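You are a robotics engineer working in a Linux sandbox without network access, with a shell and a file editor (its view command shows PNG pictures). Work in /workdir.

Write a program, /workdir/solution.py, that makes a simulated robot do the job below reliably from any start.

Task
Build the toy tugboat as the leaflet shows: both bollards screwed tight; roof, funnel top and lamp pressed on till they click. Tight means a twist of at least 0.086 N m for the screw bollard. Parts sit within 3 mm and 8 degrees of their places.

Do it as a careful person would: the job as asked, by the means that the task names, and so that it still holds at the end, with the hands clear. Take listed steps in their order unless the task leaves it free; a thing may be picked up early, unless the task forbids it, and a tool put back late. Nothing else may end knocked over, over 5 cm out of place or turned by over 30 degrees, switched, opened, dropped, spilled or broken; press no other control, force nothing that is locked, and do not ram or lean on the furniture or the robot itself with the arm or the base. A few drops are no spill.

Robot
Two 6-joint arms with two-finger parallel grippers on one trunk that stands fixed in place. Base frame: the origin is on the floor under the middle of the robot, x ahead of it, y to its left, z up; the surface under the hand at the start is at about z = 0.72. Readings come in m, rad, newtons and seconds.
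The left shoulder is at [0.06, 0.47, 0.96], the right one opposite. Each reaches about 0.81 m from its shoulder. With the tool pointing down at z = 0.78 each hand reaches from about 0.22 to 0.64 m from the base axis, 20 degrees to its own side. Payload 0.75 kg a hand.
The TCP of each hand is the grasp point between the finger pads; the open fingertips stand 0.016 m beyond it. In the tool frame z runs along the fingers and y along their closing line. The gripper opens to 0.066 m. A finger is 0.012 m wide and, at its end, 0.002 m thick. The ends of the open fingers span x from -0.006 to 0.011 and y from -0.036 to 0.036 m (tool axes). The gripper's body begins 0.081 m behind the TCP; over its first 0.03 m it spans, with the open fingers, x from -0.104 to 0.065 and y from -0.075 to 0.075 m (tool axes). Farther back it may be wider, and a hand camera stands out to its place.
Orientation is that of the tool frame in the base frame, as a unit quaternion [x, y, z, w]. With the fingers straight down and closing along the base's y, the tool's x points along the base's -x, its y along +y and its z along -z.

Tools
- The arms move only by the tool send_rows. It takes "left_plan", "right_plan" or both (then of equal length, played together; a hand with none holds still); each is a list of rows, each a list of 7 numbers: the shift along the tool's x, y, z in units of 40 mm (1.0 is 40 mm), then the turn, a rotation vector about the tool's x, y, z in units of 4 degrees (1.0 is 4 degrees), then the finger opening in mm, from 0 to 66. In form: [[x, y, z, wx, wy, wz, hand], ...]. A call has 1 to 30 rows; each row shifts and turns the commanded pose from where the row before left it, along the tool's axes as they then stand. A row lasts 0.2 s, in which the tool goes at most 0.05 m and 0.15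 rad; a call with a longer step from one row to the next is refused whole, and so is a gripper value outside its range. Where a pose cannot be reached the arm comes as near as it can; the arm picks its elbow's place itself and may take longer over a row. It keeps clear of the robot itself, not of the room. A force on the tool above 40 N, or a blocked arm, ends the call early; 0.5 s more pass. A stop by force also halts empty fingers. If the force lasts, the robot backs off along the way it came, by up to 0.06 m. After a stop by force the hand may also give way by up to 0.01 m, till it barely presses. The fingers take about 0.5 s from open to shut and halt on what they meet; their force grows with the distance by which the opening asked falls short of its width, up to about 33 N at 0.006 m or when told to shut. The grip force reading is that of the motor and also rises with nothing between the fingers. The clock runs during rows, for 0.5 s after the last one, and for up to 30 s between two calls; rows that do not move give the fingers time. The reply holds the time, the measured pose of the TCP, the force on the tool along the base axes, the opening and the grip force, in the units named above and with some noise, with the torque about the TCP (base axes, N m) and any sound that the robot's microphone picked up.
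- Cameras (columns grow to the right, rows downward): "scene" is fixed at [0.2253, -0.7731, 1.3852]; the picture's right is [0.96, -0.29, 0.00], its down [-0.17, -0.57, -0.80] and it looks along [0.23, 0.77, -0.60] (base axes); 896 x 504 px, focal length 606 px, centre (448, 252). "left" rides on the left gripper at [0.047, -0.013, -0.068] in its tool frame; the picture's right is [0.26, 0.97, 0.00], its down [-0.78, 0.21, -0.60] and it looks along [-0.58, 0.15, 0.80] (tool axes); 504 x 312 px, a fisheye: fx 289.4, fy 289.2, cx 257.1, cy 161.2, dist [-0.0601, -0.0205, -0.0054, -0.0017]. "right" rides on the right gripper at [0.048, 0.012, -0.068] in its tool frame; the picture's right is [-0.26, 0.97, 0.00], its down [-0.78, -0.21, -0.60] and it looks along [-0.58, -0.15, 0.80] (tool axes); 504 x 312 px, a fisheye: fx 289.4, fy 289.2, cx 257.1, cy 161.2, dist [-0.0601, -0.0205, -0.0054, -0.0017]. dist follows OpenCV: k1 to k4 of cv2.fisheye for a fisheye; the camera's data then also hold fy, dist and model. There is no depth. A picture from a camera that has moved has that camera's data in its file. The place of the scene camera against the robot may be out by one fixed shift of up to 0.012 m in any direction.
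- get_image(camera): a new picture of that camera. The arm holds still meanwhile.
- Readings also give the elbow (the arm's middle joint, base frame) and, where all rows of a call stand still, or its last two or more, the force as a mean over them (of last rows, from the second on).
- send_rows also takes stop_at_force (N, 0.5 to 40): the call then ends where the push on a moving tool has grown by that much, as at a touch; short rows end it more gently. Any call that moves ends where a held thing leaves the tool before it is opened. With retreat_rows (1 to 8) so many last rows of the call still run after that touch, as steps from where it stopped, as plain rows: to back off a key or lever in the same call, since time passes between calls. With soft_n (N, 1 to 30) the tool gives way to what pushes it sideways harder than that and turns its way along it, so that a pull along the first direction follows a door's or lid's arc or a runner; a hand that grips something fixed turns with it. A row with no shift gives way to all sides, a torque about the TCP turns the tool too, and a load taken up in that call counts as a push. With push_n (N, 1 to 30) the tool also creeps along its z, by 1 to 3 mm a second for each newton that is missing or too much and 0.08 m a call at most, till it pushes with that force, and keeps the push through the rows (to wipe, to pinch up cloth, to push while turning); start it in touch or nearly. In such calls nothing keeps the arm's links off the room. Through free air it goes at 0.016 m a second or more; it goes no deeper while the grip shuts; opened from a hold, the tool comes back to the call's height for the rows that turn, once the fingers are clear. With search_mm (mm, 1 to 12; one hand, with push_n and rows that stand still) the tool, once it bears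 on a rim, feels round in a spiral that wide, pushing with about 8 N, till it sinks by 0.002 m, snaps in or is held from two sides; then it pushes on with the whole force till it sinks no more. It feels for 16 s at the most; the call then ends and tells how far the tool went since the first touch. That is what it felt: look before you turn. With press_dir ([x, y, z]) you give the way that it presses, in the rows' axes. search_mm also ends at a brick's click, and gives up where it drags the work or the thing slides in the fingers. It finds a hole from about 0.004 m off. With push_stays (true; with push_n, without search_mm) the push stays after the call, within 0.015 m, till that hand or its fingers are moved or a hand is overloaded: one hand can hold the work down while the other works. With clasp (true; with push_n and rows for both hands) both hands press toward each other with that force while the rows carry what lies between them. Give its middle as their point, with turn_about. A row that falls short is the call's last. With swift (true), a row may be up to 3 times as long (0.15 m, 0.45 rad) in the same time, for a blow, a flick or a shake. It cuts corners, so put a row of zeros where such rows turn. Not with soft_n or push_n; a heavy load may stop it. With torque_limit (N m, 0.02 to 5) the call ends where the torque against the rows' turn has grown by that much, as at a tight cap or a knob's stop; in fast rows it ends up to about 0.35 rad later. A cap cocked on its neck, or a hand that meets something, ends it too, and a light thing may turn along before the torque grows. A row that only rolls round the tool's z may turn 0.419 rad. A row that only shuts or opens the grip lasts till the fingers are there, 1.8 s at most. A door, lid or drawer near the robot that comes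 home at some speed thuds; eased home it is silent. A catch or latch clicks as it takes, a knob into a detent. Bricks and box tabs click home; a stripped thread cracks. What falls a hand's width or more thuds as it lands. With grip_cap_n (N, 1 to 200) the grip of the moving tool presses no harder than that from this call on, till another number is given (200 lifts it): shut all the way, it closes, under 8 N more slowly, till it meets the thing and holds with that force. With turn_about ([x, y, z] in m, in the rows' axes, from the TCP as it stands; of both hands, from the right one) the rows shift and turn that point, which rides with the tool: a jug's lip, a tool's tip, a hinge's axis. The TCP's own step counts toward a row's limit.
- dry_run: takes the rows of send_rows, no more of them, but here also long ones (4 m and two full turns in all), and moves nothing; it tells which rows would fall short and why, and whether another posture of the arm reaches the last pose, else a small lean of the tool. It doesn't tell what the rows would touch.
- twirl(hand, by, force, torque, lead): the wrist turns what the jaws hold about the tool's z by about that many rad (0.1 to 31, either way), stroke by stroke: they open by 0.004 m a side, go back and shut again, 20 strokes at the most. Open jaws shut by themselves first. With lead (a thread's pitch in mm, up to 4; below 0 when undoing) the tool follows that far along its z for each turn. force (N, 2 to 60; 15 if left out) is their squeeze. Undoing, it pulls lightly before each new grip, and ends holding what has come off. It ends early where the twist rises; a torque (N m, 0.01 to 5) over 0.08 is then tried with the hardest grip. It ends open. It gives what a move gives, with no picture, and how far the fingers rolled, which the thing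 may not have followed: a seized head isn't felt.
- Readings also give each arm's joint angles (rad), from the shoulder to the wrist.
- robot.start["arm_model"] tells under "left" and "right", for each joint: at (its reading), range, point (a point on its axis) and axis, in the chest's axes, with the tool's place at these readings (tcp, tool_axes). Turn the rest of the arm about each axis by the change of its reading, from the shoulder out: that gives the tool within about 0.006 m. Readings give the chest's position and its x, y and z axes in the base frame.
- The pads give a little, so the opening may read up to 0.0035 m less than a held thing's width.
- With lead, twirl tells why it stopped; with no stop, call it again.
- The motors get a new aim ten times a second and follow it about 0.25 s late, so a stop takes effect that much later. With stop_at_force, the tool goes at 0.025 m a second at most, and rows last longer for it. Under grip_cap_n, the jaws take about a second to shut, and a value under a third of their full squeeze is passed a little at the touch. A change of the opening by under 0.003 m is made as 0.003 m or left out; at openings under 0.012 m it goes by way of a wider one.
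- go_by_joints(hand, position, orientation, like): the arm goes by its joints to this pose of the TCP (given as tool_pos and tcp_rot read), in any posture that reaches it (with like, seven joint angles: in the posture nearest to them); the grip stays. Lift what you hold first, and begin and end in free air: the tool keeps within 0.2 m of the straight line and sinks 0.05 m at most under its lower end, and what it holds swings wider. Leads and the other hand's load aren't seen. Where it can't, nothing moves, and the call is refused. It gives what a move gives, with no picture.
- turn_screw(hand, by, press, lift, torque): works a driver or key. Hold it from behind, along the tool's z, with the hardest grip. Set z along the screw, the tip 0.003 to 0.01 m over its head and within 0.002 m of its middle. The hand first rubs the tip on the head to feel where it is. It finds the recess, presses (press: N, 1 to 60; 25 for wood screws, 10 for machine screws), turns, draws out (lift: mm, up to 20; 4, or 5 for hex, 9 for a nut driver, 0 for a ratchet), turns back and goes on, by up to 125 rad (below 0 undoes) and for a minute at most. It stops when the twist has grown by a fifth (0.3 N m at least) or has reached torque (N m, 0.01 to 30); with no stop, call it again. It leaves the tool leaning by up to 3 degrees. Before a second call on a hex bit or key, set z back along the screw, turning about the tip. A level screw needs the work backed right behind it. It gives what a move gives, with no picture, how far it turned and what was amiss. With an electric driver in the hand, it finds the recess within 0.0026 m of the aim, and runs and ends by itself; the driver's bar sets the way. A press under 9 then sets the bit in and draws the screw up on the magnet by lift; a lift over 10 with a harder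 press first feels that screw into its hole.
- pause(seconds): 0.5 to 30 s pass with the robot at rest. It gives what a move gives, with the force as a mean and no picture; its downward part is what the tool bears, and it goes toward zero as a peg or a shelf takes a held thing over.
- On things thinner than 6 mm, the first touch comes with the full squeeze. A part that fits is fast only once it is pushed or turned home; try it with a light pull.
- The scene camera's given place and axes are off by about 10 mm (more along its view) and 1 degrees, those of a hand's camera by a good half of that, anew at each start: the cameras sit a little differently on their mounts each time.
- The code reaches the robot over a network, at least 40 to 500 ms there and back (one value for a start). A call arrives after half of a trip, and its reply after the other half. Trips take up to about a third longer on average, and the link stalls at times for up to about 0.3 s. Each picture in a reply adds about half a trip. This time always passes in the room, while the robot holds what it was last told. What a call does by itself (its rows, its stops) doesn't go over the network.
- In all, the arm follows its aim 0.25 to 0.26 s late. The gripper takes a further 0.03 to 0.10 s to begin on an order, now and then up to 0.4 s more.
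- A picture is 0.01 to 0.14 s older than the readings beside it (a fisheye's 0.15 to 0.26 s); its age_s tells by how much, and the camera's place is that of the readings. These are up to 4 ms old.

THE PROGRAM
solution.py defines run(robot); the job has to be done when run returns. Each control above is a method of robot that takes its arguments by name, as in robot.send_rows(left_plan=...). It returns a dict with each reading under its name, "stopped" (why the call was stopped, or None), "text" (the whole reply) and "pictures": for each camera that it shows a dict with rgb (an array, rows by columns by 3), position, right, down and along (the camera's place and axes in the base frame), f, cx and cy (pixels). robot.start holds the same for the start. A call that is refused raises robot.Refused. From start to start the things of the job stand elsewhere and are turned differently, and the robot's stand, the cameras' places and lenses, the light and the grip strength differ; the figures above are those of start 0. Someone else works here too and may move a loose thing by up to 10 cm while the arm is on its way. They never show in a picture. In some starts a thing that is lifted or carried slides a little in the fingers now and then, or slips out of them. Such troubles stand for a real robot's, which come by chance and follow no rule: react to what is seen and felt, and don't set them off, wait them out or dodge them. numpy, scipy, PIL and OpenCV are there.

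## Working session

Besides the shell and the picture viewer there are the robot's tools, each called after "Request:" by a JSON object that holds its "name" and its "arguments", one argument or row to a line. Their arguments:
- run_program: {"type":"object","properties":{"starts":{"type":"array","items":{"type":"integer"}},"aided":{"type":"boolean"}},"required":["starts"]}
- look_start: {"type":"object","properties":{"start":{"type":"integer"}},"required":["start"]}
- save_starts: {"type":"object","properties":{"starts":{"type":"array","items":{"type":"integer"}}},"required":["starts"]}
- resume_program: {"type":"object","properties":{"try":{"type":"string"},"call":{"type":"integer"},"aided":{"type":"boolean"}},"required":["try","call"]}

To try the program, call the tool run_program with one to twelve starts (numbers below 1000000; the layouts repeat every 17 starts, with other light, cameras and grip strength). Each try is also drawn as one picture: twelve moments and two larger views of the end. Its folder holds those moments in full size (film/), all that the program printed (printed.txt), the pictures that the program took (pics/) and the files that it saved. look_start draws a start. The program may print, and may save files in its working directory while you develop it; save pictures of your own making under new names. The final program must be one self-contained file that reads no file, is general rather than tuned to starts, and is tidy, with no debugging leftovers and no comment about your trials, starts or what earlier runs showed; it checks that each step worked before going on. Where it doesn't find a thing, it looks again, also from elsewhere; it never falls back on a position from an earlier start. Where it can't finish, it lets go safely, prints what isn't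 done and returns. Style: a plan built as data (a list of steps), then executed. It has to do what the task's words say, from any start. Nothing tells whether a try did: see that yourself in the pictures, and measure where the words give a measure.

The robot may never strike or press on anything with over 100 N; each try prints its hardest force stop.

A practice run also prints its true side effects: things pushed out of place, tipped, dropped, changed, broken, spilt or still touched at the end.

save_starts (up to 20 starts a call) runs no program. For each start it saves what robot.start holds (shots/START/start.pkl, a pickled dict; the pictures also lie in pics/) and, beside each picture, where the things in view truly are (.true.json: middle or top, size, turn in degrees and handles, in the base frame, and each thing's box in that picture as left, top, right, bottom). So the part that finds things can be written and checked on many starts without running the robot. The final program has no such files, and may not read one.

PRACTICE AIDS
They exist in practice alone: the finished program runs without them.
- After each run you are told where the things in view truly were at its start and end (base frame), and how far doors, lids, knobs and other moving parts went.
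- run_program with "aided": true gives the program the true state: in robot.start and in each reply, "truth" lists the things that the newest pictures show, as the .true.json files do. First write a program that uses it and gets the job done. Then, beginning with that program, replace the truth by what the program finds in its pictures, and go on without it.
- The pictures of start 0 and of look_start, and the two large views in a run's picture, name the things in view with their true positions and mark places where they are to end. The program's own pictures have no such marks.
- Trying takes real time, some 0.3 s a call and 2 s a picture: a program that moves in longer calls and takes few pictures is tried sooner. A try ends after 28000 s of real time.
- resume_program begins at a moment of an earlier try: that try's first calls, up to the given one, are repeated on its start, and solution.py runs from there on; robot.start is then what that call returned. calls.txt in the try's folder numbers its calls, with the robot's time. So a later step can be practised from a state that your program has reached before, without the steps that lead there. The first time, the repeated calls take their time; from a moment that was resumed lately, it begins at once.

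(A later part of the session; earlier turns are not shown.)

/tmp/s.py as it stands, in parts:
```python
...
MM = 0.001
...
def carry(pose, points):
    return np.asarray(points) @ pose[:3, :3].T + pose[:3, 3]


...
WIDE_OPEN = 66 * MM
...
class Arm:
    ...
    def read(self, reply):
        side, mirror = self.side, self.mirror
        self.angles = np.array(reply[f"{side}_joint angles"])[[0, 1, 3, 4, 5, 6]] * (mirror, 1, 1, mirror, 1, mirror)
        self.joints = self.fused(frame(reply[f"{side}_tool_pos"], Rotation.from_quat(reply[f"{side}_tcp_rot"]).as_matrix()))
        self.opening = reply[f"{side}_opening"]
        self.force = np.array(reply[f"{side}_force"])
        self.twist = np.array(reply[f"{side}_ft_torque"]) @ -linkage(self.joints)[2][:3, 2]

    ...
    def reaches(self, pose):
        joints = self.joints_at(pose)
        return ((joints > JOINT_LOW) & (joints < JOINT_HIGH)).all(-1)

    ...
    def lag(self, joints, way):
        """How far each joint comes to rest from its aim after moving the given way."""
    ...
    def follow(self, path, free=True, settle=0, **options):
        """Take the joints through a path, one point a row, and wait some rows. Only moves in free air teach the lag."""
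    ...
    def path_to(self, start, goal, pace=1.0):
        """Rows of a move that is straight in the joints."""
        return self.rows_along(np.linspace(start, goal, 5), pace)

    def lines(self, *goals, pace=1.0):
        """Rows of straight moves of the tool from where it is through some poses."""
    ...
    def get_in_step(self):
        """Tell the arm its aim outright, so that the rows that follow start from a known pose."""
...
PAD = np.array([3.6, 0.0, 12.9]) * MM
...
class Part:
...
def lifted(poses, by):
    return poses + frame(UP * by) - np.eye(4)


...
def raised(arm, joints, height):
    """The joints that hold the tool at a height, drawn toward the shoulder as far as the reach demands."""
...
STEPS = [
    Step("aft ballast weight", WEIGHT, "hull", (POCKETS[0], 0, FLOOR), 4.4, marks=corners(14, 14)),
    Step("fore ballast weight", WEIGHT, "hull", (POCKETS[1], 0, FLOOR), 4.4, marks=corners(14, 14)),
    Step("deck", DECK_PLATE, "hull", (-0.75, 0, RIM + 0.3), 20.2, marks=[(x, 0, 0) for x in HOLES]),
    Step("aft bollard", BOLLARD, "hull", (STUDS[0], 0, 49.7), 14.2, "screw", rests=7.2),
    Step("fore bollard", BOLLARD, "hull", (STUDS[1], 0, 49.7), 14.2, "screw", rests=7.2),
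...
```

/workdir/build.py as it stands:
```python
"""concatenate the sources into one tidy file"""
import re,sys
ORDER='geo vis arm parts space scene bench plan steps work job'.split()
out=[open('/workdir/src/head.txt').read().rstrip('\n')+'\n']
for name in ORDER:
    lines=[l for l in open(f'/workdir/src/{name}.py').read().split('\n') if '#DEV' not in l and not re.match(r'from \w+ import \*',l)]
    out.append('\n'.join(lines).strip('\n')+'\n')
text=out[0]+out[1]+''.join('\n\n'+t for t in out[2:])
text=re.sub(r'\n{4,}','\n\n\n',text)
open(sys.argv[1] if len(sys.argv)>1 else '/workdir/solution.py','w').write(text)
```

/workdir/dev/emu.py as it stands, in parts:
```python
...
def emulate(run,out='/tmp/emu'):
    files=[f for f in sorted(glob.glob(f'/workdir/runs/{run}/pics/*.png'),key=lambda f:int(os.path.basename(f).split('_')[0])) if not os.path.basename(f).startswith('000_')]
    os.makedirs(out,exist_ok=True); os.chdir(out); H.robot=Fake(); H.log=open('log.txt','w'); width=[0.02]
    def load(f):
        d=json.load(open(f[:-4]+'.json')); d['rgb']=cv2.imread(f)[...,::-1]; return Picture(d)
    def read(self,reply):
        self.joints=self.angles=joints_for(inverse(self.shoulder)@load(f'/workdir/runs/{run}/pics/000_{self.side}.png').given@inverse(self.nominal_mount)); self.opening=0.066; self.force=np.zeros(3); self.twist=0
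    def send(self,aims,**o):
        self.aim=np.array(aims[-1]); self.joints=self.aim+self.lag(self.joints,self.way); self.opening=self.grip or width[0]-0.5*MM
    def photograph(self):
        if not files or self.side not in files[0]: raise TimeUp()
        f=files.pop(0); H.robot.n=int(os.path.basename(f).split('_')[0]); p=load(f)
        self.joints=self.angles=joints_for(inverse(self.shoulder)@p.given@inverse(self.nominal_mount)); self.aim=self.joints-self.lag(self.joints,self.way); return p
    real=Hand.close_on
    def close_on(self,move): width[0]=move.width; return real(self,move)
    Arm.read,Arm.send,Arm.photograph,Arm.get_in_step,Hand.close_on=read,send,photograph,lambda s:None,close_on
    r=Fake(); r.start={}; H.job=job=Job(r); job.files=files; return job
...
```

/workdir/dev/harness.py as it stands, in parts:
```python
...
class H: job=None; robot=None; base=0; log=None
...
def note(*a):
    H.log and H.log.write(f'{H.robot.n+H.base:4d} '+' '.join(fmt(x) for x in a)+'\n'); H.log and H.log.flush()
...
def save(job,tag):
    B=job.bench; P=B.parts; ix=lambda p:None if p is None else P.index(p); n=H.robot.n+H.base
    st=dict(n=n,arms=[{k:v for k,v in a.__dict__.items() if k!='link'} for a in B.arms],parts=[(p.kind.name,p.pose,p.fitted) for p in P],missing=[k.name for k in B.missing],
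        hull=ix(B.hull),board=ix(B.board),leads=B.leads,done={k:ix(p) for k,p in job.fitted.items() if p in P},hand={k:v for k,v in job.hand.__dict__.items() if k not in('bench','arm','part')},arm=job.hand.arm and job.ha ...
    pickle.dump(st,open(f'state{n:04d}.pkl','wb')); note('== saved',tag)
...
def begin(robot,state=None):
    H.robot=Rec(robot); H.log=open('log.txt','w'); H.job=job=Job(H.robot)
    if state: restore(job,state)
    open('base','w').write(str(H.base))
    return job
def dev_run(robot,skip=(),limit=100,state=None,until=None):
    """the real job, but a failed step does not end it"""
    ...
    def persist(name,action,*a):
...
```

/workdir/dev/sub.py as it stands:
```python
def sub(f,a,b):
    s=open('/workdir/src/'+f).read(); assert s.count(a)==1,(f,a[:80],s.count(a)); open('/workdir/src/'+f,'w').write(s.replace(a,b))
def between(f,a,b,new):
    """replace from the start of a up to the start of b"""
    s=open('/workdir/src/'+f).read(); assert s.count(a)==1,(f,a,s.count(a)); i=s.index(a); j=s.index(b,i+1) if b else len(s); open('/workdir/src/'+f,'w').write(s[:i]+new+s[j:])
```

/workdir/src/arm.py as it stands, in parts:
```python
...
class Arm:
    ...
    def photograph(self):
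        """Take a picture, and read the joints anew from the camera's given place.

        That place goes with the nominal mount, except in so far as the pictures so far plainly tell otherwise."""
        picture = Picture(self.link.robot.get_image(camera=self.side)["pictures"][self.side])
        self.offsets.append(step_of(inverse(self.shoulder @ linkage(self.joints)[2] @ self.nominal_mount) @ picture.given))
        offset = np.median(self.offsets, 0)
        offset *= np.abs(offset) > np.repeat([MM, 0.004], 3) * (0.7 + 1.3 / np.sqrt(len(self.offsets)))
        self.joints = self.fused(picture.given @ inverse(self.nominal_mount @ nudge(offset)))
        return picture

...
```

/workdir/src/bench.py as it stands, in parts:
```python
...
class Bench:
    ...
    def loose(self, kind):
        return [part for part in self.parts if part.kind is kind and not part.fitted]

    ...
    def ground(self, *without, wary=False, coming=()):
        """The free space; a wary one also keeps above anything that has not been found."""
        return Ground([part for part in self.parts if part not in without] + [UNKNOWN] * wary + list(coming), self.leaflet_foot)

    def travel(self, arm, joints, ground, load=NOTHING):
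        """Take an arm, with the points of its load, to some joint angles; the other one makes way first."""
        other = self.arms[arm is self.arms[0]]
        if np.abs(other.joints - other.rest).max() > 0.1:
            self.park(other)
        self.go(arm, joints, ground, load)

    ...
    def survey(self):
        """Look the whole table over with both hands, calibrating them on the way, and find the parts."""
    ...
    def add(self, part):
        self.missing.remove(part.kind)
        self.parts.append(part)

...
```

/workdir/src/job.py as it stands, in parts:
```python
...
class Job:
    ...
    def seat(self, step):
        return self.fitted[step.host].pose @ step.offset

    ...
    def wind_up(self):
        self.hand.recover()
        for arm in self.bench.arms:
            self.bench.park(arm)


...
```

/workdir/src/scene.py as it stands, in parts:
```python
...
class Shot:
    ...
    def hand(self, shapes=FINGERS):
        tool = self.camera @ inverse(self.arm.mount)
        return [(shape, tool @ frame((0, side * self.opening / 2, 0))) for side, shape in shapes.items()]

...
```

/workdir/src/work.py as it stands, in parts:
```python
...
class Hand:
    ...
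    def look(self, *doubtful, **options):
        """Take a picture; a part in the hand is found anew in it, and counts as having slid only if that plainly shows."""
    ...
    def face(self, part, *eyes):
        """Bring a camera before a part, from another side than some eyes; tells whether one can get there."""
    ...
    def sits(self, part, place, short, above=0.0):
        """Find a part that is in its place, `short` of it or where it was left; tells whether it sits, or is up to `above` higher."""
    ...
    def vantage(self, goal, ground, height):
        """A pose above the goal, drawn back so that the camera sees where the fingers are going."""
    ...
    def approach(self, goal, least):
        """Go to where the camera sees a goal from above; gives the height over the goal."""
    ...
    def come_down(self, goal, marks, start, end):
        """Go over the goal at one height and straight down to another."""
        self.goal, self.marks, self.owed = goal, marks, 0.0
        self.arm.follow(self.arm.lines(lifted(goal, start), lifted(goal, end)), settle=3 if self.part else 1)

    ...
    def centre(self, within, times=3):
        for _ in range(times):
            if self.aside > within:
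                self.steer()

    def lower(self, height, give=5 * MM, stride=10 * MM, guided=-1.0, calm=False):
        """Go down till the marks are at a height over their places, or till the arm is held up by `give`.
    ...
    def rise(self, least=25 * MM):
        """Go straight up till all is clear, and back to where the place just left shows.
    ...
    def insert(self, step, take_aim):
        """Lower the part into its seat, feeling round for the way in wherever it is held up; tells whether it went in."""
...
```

```bash
cd /workdir/dev; cat > recon.py <<'EOF'
"""rebuild a state for an unaided try: python3 recon.py RUN picture firstundone"""
from emu import *
run,pic,first=sys.argv[1],int(sys.argv[2]),sys.argv[3]
nums=sorted(int(os.path.basename(f).split('_')[0]) for f in glob.glob(f'/workdir/runs/{run}/pics/*.png') if not os.path.basename(f).startswith('000_'))
calls=[int(l.split()[0]) for l in open(f'/workdir/runs/{run}/calls.txt') if 'get_image' in l]; print(len(nums),len(calls),'call',calls[nums.index(pic)])
job=emulate(run,'/tmp/recon'); B=job.bench; B.check=lambda d:None; B.seek=lambda everywhere=False:None
if first=='none': B.search=lambda *a,**k:[]
job.survey()
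for s in STEPS:
    if s.name==first: break
    if B.loose(s.kind): p=B.loose(s.kind)[0]
    else: p=Part(s.kind,np.eye(4)); B.add(p)
    p.pose,p.fitted=job.seat(s),True; job.fitted[s.name]=p
print([(p.kind.name,(p.middle/MM).round()) for p in B.parts if not p.fitted],[k.name for k in B.missing])
H.robot.n=calls[nums.index(pic)]; save(job,'x'); os.system(f'mv /tmp/recon/state{H.robot.n:04d}.pkl /workdir/dev/recon_{run}.pkl')
EOF
python3 recon.py 044_start116 1412 none & sleep 1; wait; python3 recon.py 044_start114 1165 roof; cat rec.py
```

```text
205 205 call 1341
[] []
218 218 call 1102
[('roof', array([ 545., -242.,  739.])), ('paddle wheel', array([416., 175., 751.])), ('pennant', array([ 386., -286.,  737.])), ('lamp', array([ 429., -177.,  735.])), ('mast', array([ 383., -240.,  761.]))] []
import pickle,numpy as np,os,time
class TimeUp(BaseException): pass
class Rec:
    """records calls; rgb is left to the run's pics folder"""
    def __init__(s,robot):
        s.robot=robot; s.start=robot.start; s.Refused=robot.Refused; s.n=0; s.limit=1e18; s.f=open('rec.pkl','wb'); s._put('start',{},robot.start)
    def _put(s,name,kw,r):
        r=dict(r)
        if 'pictures' in r: r['pictures']={c:{k:v for k,v in p.items() if k!='rgb'} for c,p in r['pictures'].items()}
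        pickle.dump((s.n,name,kw,r),s.f); s.f.flush()
    def note(s,*a): pickle.dump((s.n,'note',a,{}),s.f); s.f.flush()
    def __getattr__(s,name):
        def f(**kw):
            if time.time()>s.limit or os.path.exists('/workdir/STOP'): raise TimeUp()
            s.n+=1; r=getattr(s.robot,name)(**kw); s._put(name,kw,r); return r
        return f
def records(run):
    out=[]
    with open(f'/workdir/runs/{run}/rec.pkl','rb') as f:
        while True:
            try: out.append(pickle.load(f))
            except Exception: return out
```

```bash
cd /workdir; cat > solution.py <<'EOF'
import sys; sys.path[:0]=['/workdir/dev']
from harness import *
def run(robot):
    job=begin(robot,'/workdir/dev/recon_044_start116.pkl'); H.robot.limit=time.time()+25*60
    for arm in job.bench.arms:
        arm.read(robot.start); arm.aim=arm.joints.copy(); arm.grip=arm.opening; arm.get_in_step()
    job.persist('inspection',job.inspect); print('astray',[s.name for s in job.astray],[s.name for s in job.undone])
    job.persist('inspection',job.inspect); print('astray',[s.name for s in job.astray],[s.name for s in job.undone])
    job.wind_up()
EOF
```

```text
(no output)
```

Request:
{"name": "resume_program", "arguments": {
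  "try": "044_start116",
  "call": 1341,
  "aided": true
}}

```text
start 116: the program ran to its end; ended at 2396 s after 62 calls; force stops 0; side effects: none; picture: runs/045_start116/film.png
truly, at the start (base frame, m): ballast weight middle [0.555, 0.26, 0.738], turned -155.0 degrees; ballast weight middle [0.615, 0.146, 0.738], turned -102.0 degrees; toy tug deck middle [0.405, -0.065, 0.737], turned -89.0 degrees; toy tug cabin middle [0.625, -0.33, 0.771], turned -88.0 degrees; wheelhouse middle [0.535, -0.27, 0.746], turned -88.0 degrees; red funnel ring middle [0.455, -0.255, 0.735], turned -86.0 degrees; white funnel ring middle [0.455, -0.379, 0.735], turned -89.0 degrees; red funnel ring middle [0.431, -0.317, 0.735], turned 100.0 degrees; toy mast middle [0.375, -0.292, 0.761], turned -83.0 degrees; pennant middle [0.367, -0.333, 0.737], turned 84.0 degrees; life ring middle [0.38, 0.245, 0.733], turned -91.0 degrees; toy barrel middle [0.44, 0.125, 0.742], turned 111.0 degrees; life ring middle [0.363, 0.182, 0.733], turned 92.0 degrees; toy barrel middle [0.565, 0.164, 0.742], turned 17.0 degrees; paddle wheel middle [0.625, 0.215, 0.751], turned -89.0 degrees; screw bollard middle [0.437, 0.259, 0.738], turned 39.0 degrees
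truly, at the end (base frame, m): toy tug deck middle [0.559, -0.078, 0.781], turned -90.0 degrees; toy tug cabin middle [0.56, -0.078, 0.821], turned -90.0 degrees; wheelhouse middle [0.56, -0.105, 0.832], turned -90.0 degrees; red funnel ring middle [0.559, -0.052, 0.821], turned -3.0 degrees; white funnel ring middle [0.56, -0.052, 0.835], turned 20.0 degrees; red funnel ring middle [0.56, -0.053, 0.849], turned 44.0 degrees; toy mast middle [0.56, -0.104, 0.89], turned 38.0 degrees; pennant middle [0.559, -0.092, 0.892], turned -91.0 degrees; life ring middle [0.525, -0.003, 0.783], turned 180.0 degrees; toy barrel middle [0.588, -0.15, 0.792], turned 47.0 degrees; life ring middle [0.594, -0.003, 0.783], turned 153.0 degrees; toy barrel middle [0.531, -0.149, 0.792], turned -28.0 degrees; paddle wheel middle [0.559, 0.087, 0.764], turned -90.0 degrees; screw bollard middle [0.559, -0.183, 0.788], turned -36.0 degrees; screw bollard middle [0.559, 0.031, 0.788], turned -138.0 degrees; wheelhouse roof middle [0.56, -0.105, 0.858], turned -90.0 degrees
astray [] []
astray [] []
```

```bash
cd /workdir; cut -c1-170 runs/045_start116/log.txt | grep -v -e steer -e seated | head -70; diff -rq src src_bak_044; cat solution.py
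```

```text
1359 inspect o1359 o1359 o1359 o1359
1359    aft ballast weight 0.00 0 [0.0 0.0 0.0]
1359    fore ballast weight 0.00 0 [0.0 0.0 0.0]
1359    deck 1.21 1081 [1.1 0.3 0.4]
1359    aft bollard 1.16 257 [1.2 0.5 0.6]
1359    fore bollard 1.15 207 [2.2 1.0 0.8]
1359    port barrel 1.11 103 [1.1 -0.4 0.6]
1359    starboard barrel 1.17 326 [1.9 1.2 0.2]
1359    port life ring 0.89 201 [0.7 -0.4 0.8]
1359    starboard life ring 0.84 212 [1.1 1.0 0.8]
1359    cabin 1.16 1341 [1.5 1.1 1.2]
1359    lower red funnel ring 1.19 209 [1.2 1.0 1.1]
1359    white funnel ring 1.12 204 [1.3 0.7 0.9]
1359    upper red funnel ring 1.35 130 [0.6 0.7 0.5]
1359    funnel top 1.21 607 [1.1 0.3 1.0]
1359    wheelhouse 1.15 603 [1.1 0.9 1.4]
1359    roof 1.18 750 [1.2 0.5 0.9]
1359    mast 1.21 79 [1.5 0.9 0.5]
1359    pennant 1.29 393 [3.3 0.8 19.4]
1363   sits? 1.20 4.75 -0.06 20.21 None/boat/[1.3 0.9 0.2] o1363
1366   sits? 1.22 4.12 0.29 19.28 None/boat/[1.4 1.0 0.1] o1366
1371   look 0.86 trim [0.2 -0.0 -0.1 0.1 -0.3 -0.0] part 1.08/86 [0.4 0.5 0.0 -0.0 0.0 -0.1] None/boat/[0.7 0.6 0.4] o1371
1375   gripped 13.20 14.00 0.36 -0.19
1375   turn back 19.41 1 16.32
1379   rose 69.83 of 65.00 [4500.1 8496.6 5999.9 267.5 858.0 -664.2]
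1380   sits? 1.33 0.41 0.73 5.27 None/boat/[0.5 -0.0 0.2] o1380
1384   sits? 1.22 0.55 0.09 1.93 None/boat/[0.6 -0.2 0.1] o1384
1384    lamp 1.20 268 [0.6 0.5 1.2]
1384    paddle wheel 1.23 767 [1.9 0.8 0.6]
1398 inspect o1398 o1398 o1398 o1398
1398    aft ballast weight 0.00 0 [0.0 0.0 0.0]
1398    fore ballast weight 0.00 0 [0.0 0.0 0.0]
1398    deck 1.21 1025 [1.0 0.4 0.4]
1398    aft bollard 1.16 240 [0.9 0.2 0.6]
1398    fore bollard 1.15 199 [1.4 0.7 0.9]
1398    port barrel 1.04 100 [0.4 -0.4 0.3]
1398    starboard barrel 1.20 312 [1.0 0.8 0.6]
1398    port life ring 0.86 201 [0.4 -0.6 0.5]
1398    starboard life ring 0.85 195 [0.5 0.5 0.5]
1398    cabin 1.17 1293 [1.0 0.7 1.0]
1398    lower red funnel ring 1.24 196 [0.5 0.3 0.6]
1398    white funnel ring 1.17 188 [0.5 0.3 1.0]
1398    upper red funnel ring 1.35 154 [0.2 0.2 1.6]
1398    funnel top 1.19 587 [0.5 0.2 1.0]
1398    wheelhouse 1.16 656 [1.2 0.4 0.6]
1398    roof 1.25 737 [0.9 0.4 0.5]
1398    mast 1.22 88 [1.4 0.5 0.4]
1398    pennant 1.29 369 [1.6 0.4 1.5]
1398    lamp 1.24 255 [1.3 0.3 1.5]
1398    paddle wheel 1.20 683 [1.7 1.0 0.7]
Files src/__pycache__/bench.cpython-313.pyc and src_bak_044/__pycache__/bench.cpython-313.pyc differ
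Files src/__pycache__/job.cpython-313.pyc and src_bak_044/__pycache__/job.cpython-313.pyc differ
Files src/__pycache__/plan.cpython-313.pyc and src_bak_044/__pycache__/plan.cpython-313.pyc differ
Files src/__pycache__/scene.cpython-313.pyc and src_bak_044/__pycache__/scene.cpython-313.pyc differ
Files src/__pycache__/work.cpython-313.pyc and src_bak_044/__pycache__/work.cpython-313.pyc differ
Files src/bench.py and src_bak_044/bench.py differ
Files src/job.py and src_bak_044/job.py differ
Files src/scene.py and src_bak_044/scene.py differ
Files src/work.py and src_bak_044/work.py differ
import sys; sys.path[:0]=['/workdir/dev']
from harness import *
def run(robot):
    job=begin(robot,'/workdir/dev/recon_044_start116.pkl'); H.robot.limit=time.time()+25*60
    for arm in job.bench.arms:
        arm.read(robot.start); arm.aim=arm.joints.copy(); arm.grip=arm.opening; arm.get_in_step()
    job.persist('inspection',job.inspect); print('astray',[s.name for s in job.astray],[s.name for s in job.undone])
    job.persist('inspection',job.inspect); print('astray',[s.name for s in job.astray],[s.name for s in job.undone])
    job.wind_up()
```

```bash
cd /workdir; cat > solution.py <<'EOF'
import sys; sys.path[:0]=['/workdir/dev']
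from harness import *
import harness
real=harness.begin
def begin(robot,state=None):
    job=real(robot,state)
    for arm in job.bench.arms:
        arm.read(robot.start); arm.aim=arm.joints.copy(); arm.grip=arm.opening; arm.get_in_step()
    return job
harness.begin=begin
def run(robot): dev_run(robot,limit=40,state='/workdir/dev/recon_044_start114.pkl')
EOF
```

```text
(no output)
```

Request:
{"name": "resume_program", "arguments": {
  "try": "044_start114",
  "call": 1102,
  "aided": true
}}

```text
start 114: the program ran to its end; ended at 2647 s after 239 calls; force stops 0; side effects: none; picture: runs/046_start114/film.png
truly, at the start (base frame, m): ballast weight middle [0.583, 0.328, 0.738], turned 35.0 degrees; ballast weight middle [0.597, 0.194, 0.738], turned 165.0 degrees; toy tug deck middle [0.405, -0.015, 0.737], turned -89.0 degrees; toy tug cabin middle [0.66, -0.298, 0.771], turned 9.0 degrees; wheelhouse middle [0.377, -0.192, 0.746], turned 6.0 degrees; red funnel ring middle [0.437, -0.22, 0.735], turned -82.0 degrees; white funnel ring middle [0.455, -0.329, 0.735], turned -89.0 degrees; red funnel ring middle [0.455, -0.267, 0.735], turned -95.0 degrees; toy mast middle [0.375, -0.242, 0.761], turned -83.0 degrees; pennant middle [0.378, -0.288, 0.737], turned 0.0 degrees; life ring middle [0.393, 0.318, 0.733], turned -174.0 degrees; toy barrel middle [0.55, 0.18, 0.742], turned 100.0 degrees; life ring middle [0.35, 0.262, 0.733], turned -70.0 degrees; toy barrel middle [0.474, 0.167, 0.742], turned 50.0 degrees; paddle wheel middle [0.41, 0.174, 0.751], turned -176.0 degrees; screw bollard middle [0.512, 0.3, 0.738], turned -44.0 degrees
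truly, at the end (base frame, m): toy tug deck middle [0.558, -0.029, 0.781], turned -91.0 degrees; toy tug cabin middle [0.558, -0.03, 0.821], turned -91.0 degrees; wheelhouse middle [0.558, -0.057, 0.832], turned -91.0 degrees; red funnel ring middle [0.559, -0.003, 0.849], turned -151.0 degrees; white funnel ring middle [0.559, -0.004, 0.835], turned -135.0 degrees; red funnel ring middle [0.558, -0.004, 0.821], turned -133.0 degrees; toy mast middle [0.558, -0.057, 0.89], turned -146.0 degrees; pennant middle [0.557, -0.044, 0.892], turned -88.0 degrees; life ring middle [0.595, 0.046, 0.783], turned -108.0 degrees; toy barrel middle [0.529, -0.1, 0.792], turned 130.0 degrees; life ring middle [0.525, 0.047, 0.783], turned -106.0 degrees; paddle wheel middle [0.563, 0.137, 0.764], turned -91.0 degrees; screw bollard middle [0.558, -0.133, 0.788], turned -136.0 degrees; screw bollard middle [0.561, 0.081, 0.788], turned 77.0 degrees; wheelhouse roof middle [0.558, -0.057, 0.858], turned -91.0 degrees; funnel top middle [0.558, -0.004, 0.865], turned 136.0 degrees
undone [] astray []
```

```bash
cd /workdir; cut -c1-190 runs/046_start114/log.txt | grep -e STEP -e rose -e '!' -e ' put ' -e 'sits' -e press -e 'turn back' -e tilt
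```

```text
1104 STEP roof
1104 roof right tilt 35.00 toll 3.85 
1116   rose 31.88 of 30.00 [2607.4 11550.4 6997.9 242.8 936.5 -1235.4]
1126   put True 1.57 1.00
1127   press 8 1.86 1.31 [1.5 1.6 9.3] {}
1128   press 13 1.74 1.19 [5.7 3.0 12.8] {}
1129   press 18 1.58 1.13 [1.3 0.5 16.8] {}
1130   press 24 1.37 1.14 [5.6 3.8 19.9] {}
1131   press 30 0.66 1.05 [4.2 2.7 22.5] {'heard': 'snap'}
1134   rose 34.38 of 30.00 [5461.3 9562.5 7061.2 268.8 708.2 -670.8]
1135   sits? 1.15 0.80 0.49 0.53 None/boat/[1.3 -0.9 -0.9] o1135
1135 STEP mast
1135 mast right tilt 25.00 toll 0.97 
1148   rose 33.57 of 30.00 [4210.3 4315.9 20311.5 332.1 426.1 -1110.9]
1162   put True 1.86 0.11
1165   rose 73.72 of 70.00 [7058.0 7846.2 7557.5 -26.9 687.5 -59.4]
1166   sits? 0.97 0.56 1.29 0.96 None/boat/[1.5 -0.7 -0.9] o1166
1166 STEP pennant
1166 pennant right tilt -40.00 toll 3.77 
1176   rose 33.06 of 30.00 [4026.2 8655.0 13374.0 79.5 927.3 172.0]
1199   put False 15.92 0.43
1202   rose 38.77 of 35.00 [5343.6 8958.1 6712.6 305.5 726.9 1125.5]
1203   sits? 1.05 0.59 1.10 2.94 None/boat/[1.7 -1.1 -0.6] o1203
1203 STEP lamp
1215 lamp right tilt -35.00 toll 3.15 
1227   rose 30.65 of 30.00 [4676.4 5869.5 19031.2 551.5 357.0 692.6]
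1239   put False 7.59 3.96
1252   put False 7.30 1.36
1263   put False 7.10 2.18
1276   put True 0.89 1.13
1278   press 8 0.73 0.58 [-0.8 1.2 9.2] {}
1279   press 13 0.21 0.86 [-0.1 -0.3 13.5] {}
1280   press 18 0.22 0.97 [1.0 0.6 15.5] {}
1281   press 24 -0.51 1.26 [-1.1 -2.1 19.2] {'heard': 'snap'}
1284   rose 33.88 of 35.00 [9793.6 6576.1 11960.3 -635.0 555.9 826.4]
1285   sits? 1.18 3.66 -0.81 0.62 None/boat/[1.3 -1.6 -1.1] o1285
1289   sits? 1.11 0.48 0.60 1.95 None/boat/[1.1 -0.9 -0.8] o1289
1289 STEP paddle wheel
1289 paddle wheel left tilt -10.00 toll 0.54 
1300   rose 30.97 of 30.00 [-5339.1 5172.7 17153.4 -41.0 604.5 -281.9]
1316   put True 0.03 1.08
1319   rose 25.06 of 25.00 [-5300.8 10527.1 6674.2 -81.4 776.3 -1142.3]
1320   sits? 0.93 1.09 0.14 0.28 None/boat/[2.1 0.0 -0.8] o1320
```

```bash
cd /workdir/dev; python3 recon.py 044_start114 1195 mast; grep -n "" ../runs/044_start114/calls.txt | sed -n '1118,1134p'; cd ..; cat > solution.py <<'EOF'
import sys; sys.path[:0]=['/workdir/dev']
from harness import *
def run(robot):
    job=begin(robot,'/workdir/dev/recon_044_start114.pkl'); H.robot.limit=time.time()+15*60; hand=job.hand; B=job.bench
    for arm in B.arms:
        arm.read(robot.start); arm.aim=arm.joints.copy(); arm.grip=arm.opening
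    arm=hand.arm=B.arms[0]; arm.trim=np.eye(4); arm.way=np.array([0,1,1,0,0,0.]); arm.aim=arm.joints-arm.lag(arm.joints,arm.way)
    note('start',arm.joints[None]*100,arm.opening/MM,carry(arm.pose,PAD)/MM); goal=arm.pose
    hand.rise(); note('after',arm.joints[None]*100,(arm.pose-goal)[:3,3]/MM)
    note('sits',job.sits(job.fitted['roof'],[s for s in STEPS if s.name=='roof'][0]))
    arm.grip=min(arm.grip+6*MM,WIDE_OPEN); h=hand.approach(goal,0.03); hand.look(); hand.come_down(goal,PAD[None],h,0.012); hand.centre(1.5*MM); hand.lower(0.005)
    note('down',hand.height/MM,hand.aside/MM,arm.opening/MM)
    arm.grip=0.024; B.travel(arm,arm.rest,B.ground()); note('parked',arm.opening/MM)
    hand.face(job.fitted['roof']); note('sits',job.sits(job.fitted['roof'],[s for s in STEPS if s.name=='roof'][0]))
    job.wind_up()
EOF
```

```text
218 218 call 1131
[('paddle wheel', array([416., 175., 751.])), ('pennant', array([ 386., -286.,  737.])), ('lamp', array([ 429., -177.,  735.])), ('mast', array([ 383., -240.,  761.]))] []
1118:1118 2246.4 s send_rows
1119:1119 2248.1 s send_rows
1120:1120 2249.8 s send_rows
1121:1121 2251.6 s send_rows
1122:1122 2255.0 s send_rows
1123:1123 2256.8 s send_rows
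1124:1124 2258.3 s send_rows
1125:1125 2259.8 s send_rows
1126:1126 2261.3 s send_rows
1127:1127 2262.8 s send_rows
1128:1128 2263.9 s send_rows
1129:1129 2265.0 s send_rows
1130:1130 2267.0 s send_rows
1131:1131 2267.1 s get_image
1132:1132 2269.2 s go_by_joints
1133:1133 2276.1 s send_rows
1134:1134 2278.4 s send_rows
```

Request:
{"name": "resume_program", "arguments": {
  "try": "044_start114",
  "call": 1129,
  "aided": true
}}

```text
start 114: the program ran to its end; ended at 2304 s after 23 calls; force stops 0; side effects: none; picture: runs/047_start114/film.png
truly, at the start (base frame, m): ballast weight middle [0.583, 0.328, 0.738], turned 35.0 degrees; ballast weight middle [0.597, 0.194, 0.738], turned 165.0 degrees; toy tug deck middle [0.405, -0.015, 0.737], turned -89.0 degrees; toy tug cabin middle [0.66, -0.298, 0.771], turned 9.0 degrees; wheelhouse middle [0.377, -0.192, 0.746], turned 6.0 degrees; red funnel ring middle [0.437, -0.22, 0.735], turned -82.0 degrees; white funnel ring middle [0.455, -0.329, 0.735], turned -89.0 degrees; red funnel ring middle [0.455, -0.267, 0.735], turned -95.0 degrees; toy mast middle [0.375, -0.242, 0.761], turned -83.0 degrees; pennant middle [0.378, -0.288, 0.737], turned 0.0 degrees; life ring middle [0.393, 0.318, 0.733], turned -174.0 degrees; toy barrel middle [0.55, 0.18, 0.742], turned 100.0 degrees; life ring middle [0.35, 0.262, 0.733], turned -70.0 degrees; toy barrel middle [0.474, 0.167, 0.742], turned 50.0 degrees; paddle wheel middle [0.41, 0.174, 0.751], turned -176.0 degrees; screw bollard middle [0.512, 0.3, 0.738], turned -44.0 degrees
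truly, at the end (base frame, m): toy tug deck middle [0.558, -0.029, 0.781], turned -91.0 degrees; toy tug cabin middle [0.558, -0.029, 0.821], turned -91.0 degrees; wheelhouse middle [0.557, -0.055, 0.832], turned -91.0 degrees; red funnel ring middle [0.558, -0.003, 0.849], turned -151.0 degrees; white funnel ring middle [0.558, -0.003, 0.835], turned -135.0 degrees; red funnel ring middle [0.558, -0.003, 0.821], turned -133.0 degrees; toy mast middle [0.375, -0.242, 0.761], turned -83.0 degrees; pennant middle [0.378, -0.288, 0.737], turned 0.0 degrees; life ring middle [0.594, 0.046, 0.783], turned -108.0 degrees; toy barrel middle [0.529, -0.1, 0.792], turned 130.0 degrees; life ring middle [0.525, 0.047, 0.783], turned -106.0 degrees; paddle wheel middle [0.399, 0.249, 0.751], turned -176.0 degrees; screw bollard middle [0.558, -0.133, 0.788], turned -136.0 degrees; screw bollard middle [0.56, 0.081, 0.788], turned 78.0 degrees; wheelhouse roof middle [0.557, -0.055, 0.858], turned -90.0 degrees; funnel top middle [0.558, -0.003, 0.865], turned 136.0 degrees
```

```bash
cd /workdir; cut -c1-190 runs/047_start114/log.txt | grep -v -e seated
```

```text
1131 start [58.2 108.5 52.7 35.4 130.3 205.4] 65.90 [563.8 -52.9 851.8]
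1132   rose 10.03 of 25.00 [5828.5 10948.0 4699.2 194.7 778.0 1194.8]
1133   !rose again 14.30 of 25.00 [0.5 -2.7 14.3] [5826.9 11075.5 4281.4 189.1 794.4 1204.3]
1134   !rose again 40.80 of 25.00 [-4.4 -6.5 40.8] [5830.4 10298.9 4930.8 186.7 797.9 1209.1]
1134 after [58.3 103.0 49.3 32.6 139.3 211.0] [-4.4 -6.5 40.8]
1135   sits? 1.24 0.85 0.19 0.63 None/boat/[0.7 -1.1 -0.5] o1135
1135 sits True
1140     steer 10.00 0.00 [1.2 -0.3 18.8] 1.19 owed 7.25 F [-1.5 -0.5 0.0]
1141     steer 2.75 0.00 [1.6 -0.2 18.8] 1.60 owed 10.00 F [-1.5 -0.1 0.9]
1141 down 18.84 1.60 65.90
1141   !clear first 0 14.28
1145 parked 23.90
1149   sits? 1.17 0.72 -0.11 0.49 None/boat/[0.5 -0.9 -0.9] o1149
1149 sits True
```

```bash
cd /workdir; python3 build.py; python3 /tmp/names.py; python3 -c "import ast;ast.parse(open('solution.py').read())"; grep -n -e "note(" -e "DEV" solution.py | head; awk 'length>150' solution.py | cut -c1-170; cp solution.py final_048.py; diff final_044.py solution.py; ls STOP 2>/dev/null
```

```text
undefined []
unused ['_']
attrs ['Refused', 'T', '__dict__', 'accumulate', 'append', 'argmax', 'argmin', 'as_matrix', 'as_quat', 'as_rotvec', 'astype', 'body', 'copy', 'default_rng', 'discard', 'extend', 'fromkeys', 'get', 'get_image', 'items', 'join', 'mean', 'norm', 'pop', 'prod', 'random', 'ravel', 'remove', 'repeat', 'reshape', 'setdefault', 'solve', 'tolist', 'transpose', 'uniform', 'update', 'values']
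1447a1448,1452
> 
>     def shown(shot, turned):
>         pixels = shot.picture.project(carry(inverse(shot.camera) @ turned, points))
>         return (shot.picture.hues(pixels)[:, part.shape.paints[0]].mean() / 255 - 0.25) * np.ptp(pixels, axis=0).sum()
> 
1449,1451c1454
<     shown = [sum(shot.picture.hues(shot.picture.project(carry(inverse(shot.camera) @ each, points)))[:, part.shape.paints[0]].mean()
<                  for shot in shots) for each in poses]
<     return [pose, poses[np.argmax(shown)]]
---
>     return [pose, max(poses, key=lambda turned: sum(shown(shot, turned) for shot in shots))]
1613c1616
<         """Take an arm to some joint angles; fingers that are to open wider do so only at the end."""
---
>         """Take an arm to some joint angles. Fingers that are to open wider do so at the end; they close only above all things."""
1614a1618,1622
>         if not len(load) and grip < arm.opening - 3 * MM:
>             sweep = np.concatenate([paired(FINGER_POINTS, opening) for opening in np.linspace(grip, arm.opening, 6)])
>             if ground.room(arm.pose[None], sweep)[0] < 3:
>                 arm.grip = arm.opening
>                 self.go(arm, raised(arm, arm.joints, arm.pose[2, 3] + ground.depth(arm.pose[None], sweep)[0]), ground)
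2105a2114
> TIPS = [(across, 0, way * pitch) for way in (1, -1) for pitch in (0.4, 0.65, 0.9, 1.2, 1.6) for across in (0, 2.5 * way)]
2116a2126,2133
> def find_seated(shots, parts, part, seat, *others):
>     """Fit a part that should be in a seat, though it may have swivelled there or be in some other pose; gives as `merit` does."""
>     spread = SEATED * (1, 1, 1, 1, 1, 4 if part.kind.swivels else 1)
>     trials = [(*merit(shots, parts, part, spread), part.pose) for part.pose in (*swivelled(shots, part, seat), *others)]
>     worth, count, part.pose = max(trials, key=lambda trial: trial[0])
>     return worth, count
> 
> 
2176a2194,2198
>                 if part.kind is LAMP and max(share, better) < 0.6:
>                     best, tipped = self.find_in_hand(shot, SLIPPING, TIPS)
>                     if best > max(share, better, 0.3) + 0.12 and lean(inverse(self.hold) @ tipped) > 0.3:
>                         self.hold = tipped
>                         raise Setback(f"the {part.kind.name} has tipped in the fingers")
2206,2209c2228,2229
<             seat, trials = place(), []
<             for part.pose in (*swivelled(shots, part, seat), lifted(seat, short), *left):
<                 trials.append((merit(shots, bench.parts, part, SEATED)[0], part.pose))
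<             worth, part.pose = max(trials, key=lambda trial: trial[0])
---
>             seat = place()
>             worth = find_seated(shots, bench.parts, part, seat, lifted(seat, short), *left)[0]
2287c2307,2309
<         """Go straight up till all is clear, and back to where the place just left shows."""
---
>         """Go straight up till all is clear, and back to where the place just left shows.
> 
>         An arm that is nearly stretched may stay short of that height, and is then drawn in as it rises."""
2290,2294c2312,2316
<         try:
<             path = arm.lines(lifted(start, height), self.vantage(start, ground, height), pace=0.7)
<         except Setback:
<             path = arm.path_to(arm.joints, raised(arm, arm.joints, start[2, 3] + height), 0.5)
<         arm.follow(path, free=False, settle=0 if self.part else 2)
---
>         if arm.reaches(lifted(start, height)):
>             arm.follow(arm.lines(lifted(start, height), self.vantage(start, ground, height), pace=0.7), free=False, settle=0 if self.part else 2)
>         for spare in (0, 10 * MM):
>             if arm.pose[2, 3] < start[2, 3] + height - 9 * MM:
>                 arm.follow(arm.path_to(arm.joints, raised(arm, arm.joints, start[2, 3] + height + spare), 0.5), free=False, settle=2)
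2423a2446,2447
>                 if arm.link.clicks == clicks and step.wobbly:
>                     self.look(spread=DRIFT / 2)
2700,2701c2724,2725
<             worth, count = merit(shots, bench.parts, part, SEATED)
<             if count > 40 and (worth < LIKELY or (np.array(part.misfit(seat)) > (3 * MM, 3 * MM, 0.09)).any()):
---
>             worth, count = find_seated(shots, bench.parts, part, seat)
>             if count > 40 and (worth < LIKELY or (np.array(part.misfit(seat)) > (3 * MM, 3 * MM, 0.08)).any()):
```

```bash
cd /workdir/dev; cat > /tmp/e4.py <<'EOF'
import sys; sys.path.insert(0,'/workdir/dev')
from sub import *
sub('work.py','''        if arm.reaches(lifted(start, height)):
            arm.follow(arm.lines(lifted(start, height), self.vantage(start, ground, height), pace=0.7), free=False, settle=0 if self.part else 2)
''','''        try:
            path = arm.lines(lifted(start, height), self.vantage(start, ground, height), pace=0.7)
        except Setback:
            path = arm.path_to(arm.joints, raised(arm, arm.joints, start[2, 3] + height), 0.5)
        arm.follow(path, free=False, settle=0 if self.part else 2)
''')
sub('work.py','for spare in (0, 10 * MM):','for spare in (5 * MM, 12 * MM):')
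EOF
python3 /tmp/e4.py; cd ..; python3 build.py; python3 /tmp/names.py | head -2; cp solution.py final_048.py; grep -n "def rise" -A16 solution.py
```

```text
undefined []
unused ['_']
2306:    def rise(self, least=25 * MM):
2307-        """Go straight up till all is clear, and back to where the place just left shows.
2308-
2309-        An arm that is nearly stretched may stay short of that height, and is then drawn in as it rises."""
2310-        arm, start, ground = self.arm, self.arm.pose, self.bench.ground(self.part)
2311-        height = self.clearance(start, ground, least)
2312-        try:
2313-            path = arm.lines(lifted(start, height), self.vantage(start, ground, height), pace=0.7)
2314-        except Setback:
2315-            path = arm.path_to(arm.joints, raised(arm, arm.joints, start[2, 3] + height), 0.5)
2316-        arm.follow(path, free=False, settle=0 if self.part else 2)
2317-        for spare in (5 * MM, 12 * MM):
2318-            if arm.pose[2, 3] < start[2, 3] + height - 9 * MM:
2319-                arm.follow(arm.path_to(arm.joints, raised(arm, arm.joints, start[2, 3] + height + spare), 0.5), free=False, settle=2)
2320-
2321-    def close_on(self, move):
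2322-        """Bring the fingers down beside a part and shut them on it; by a lying pennant they go right down to its flag."""
```

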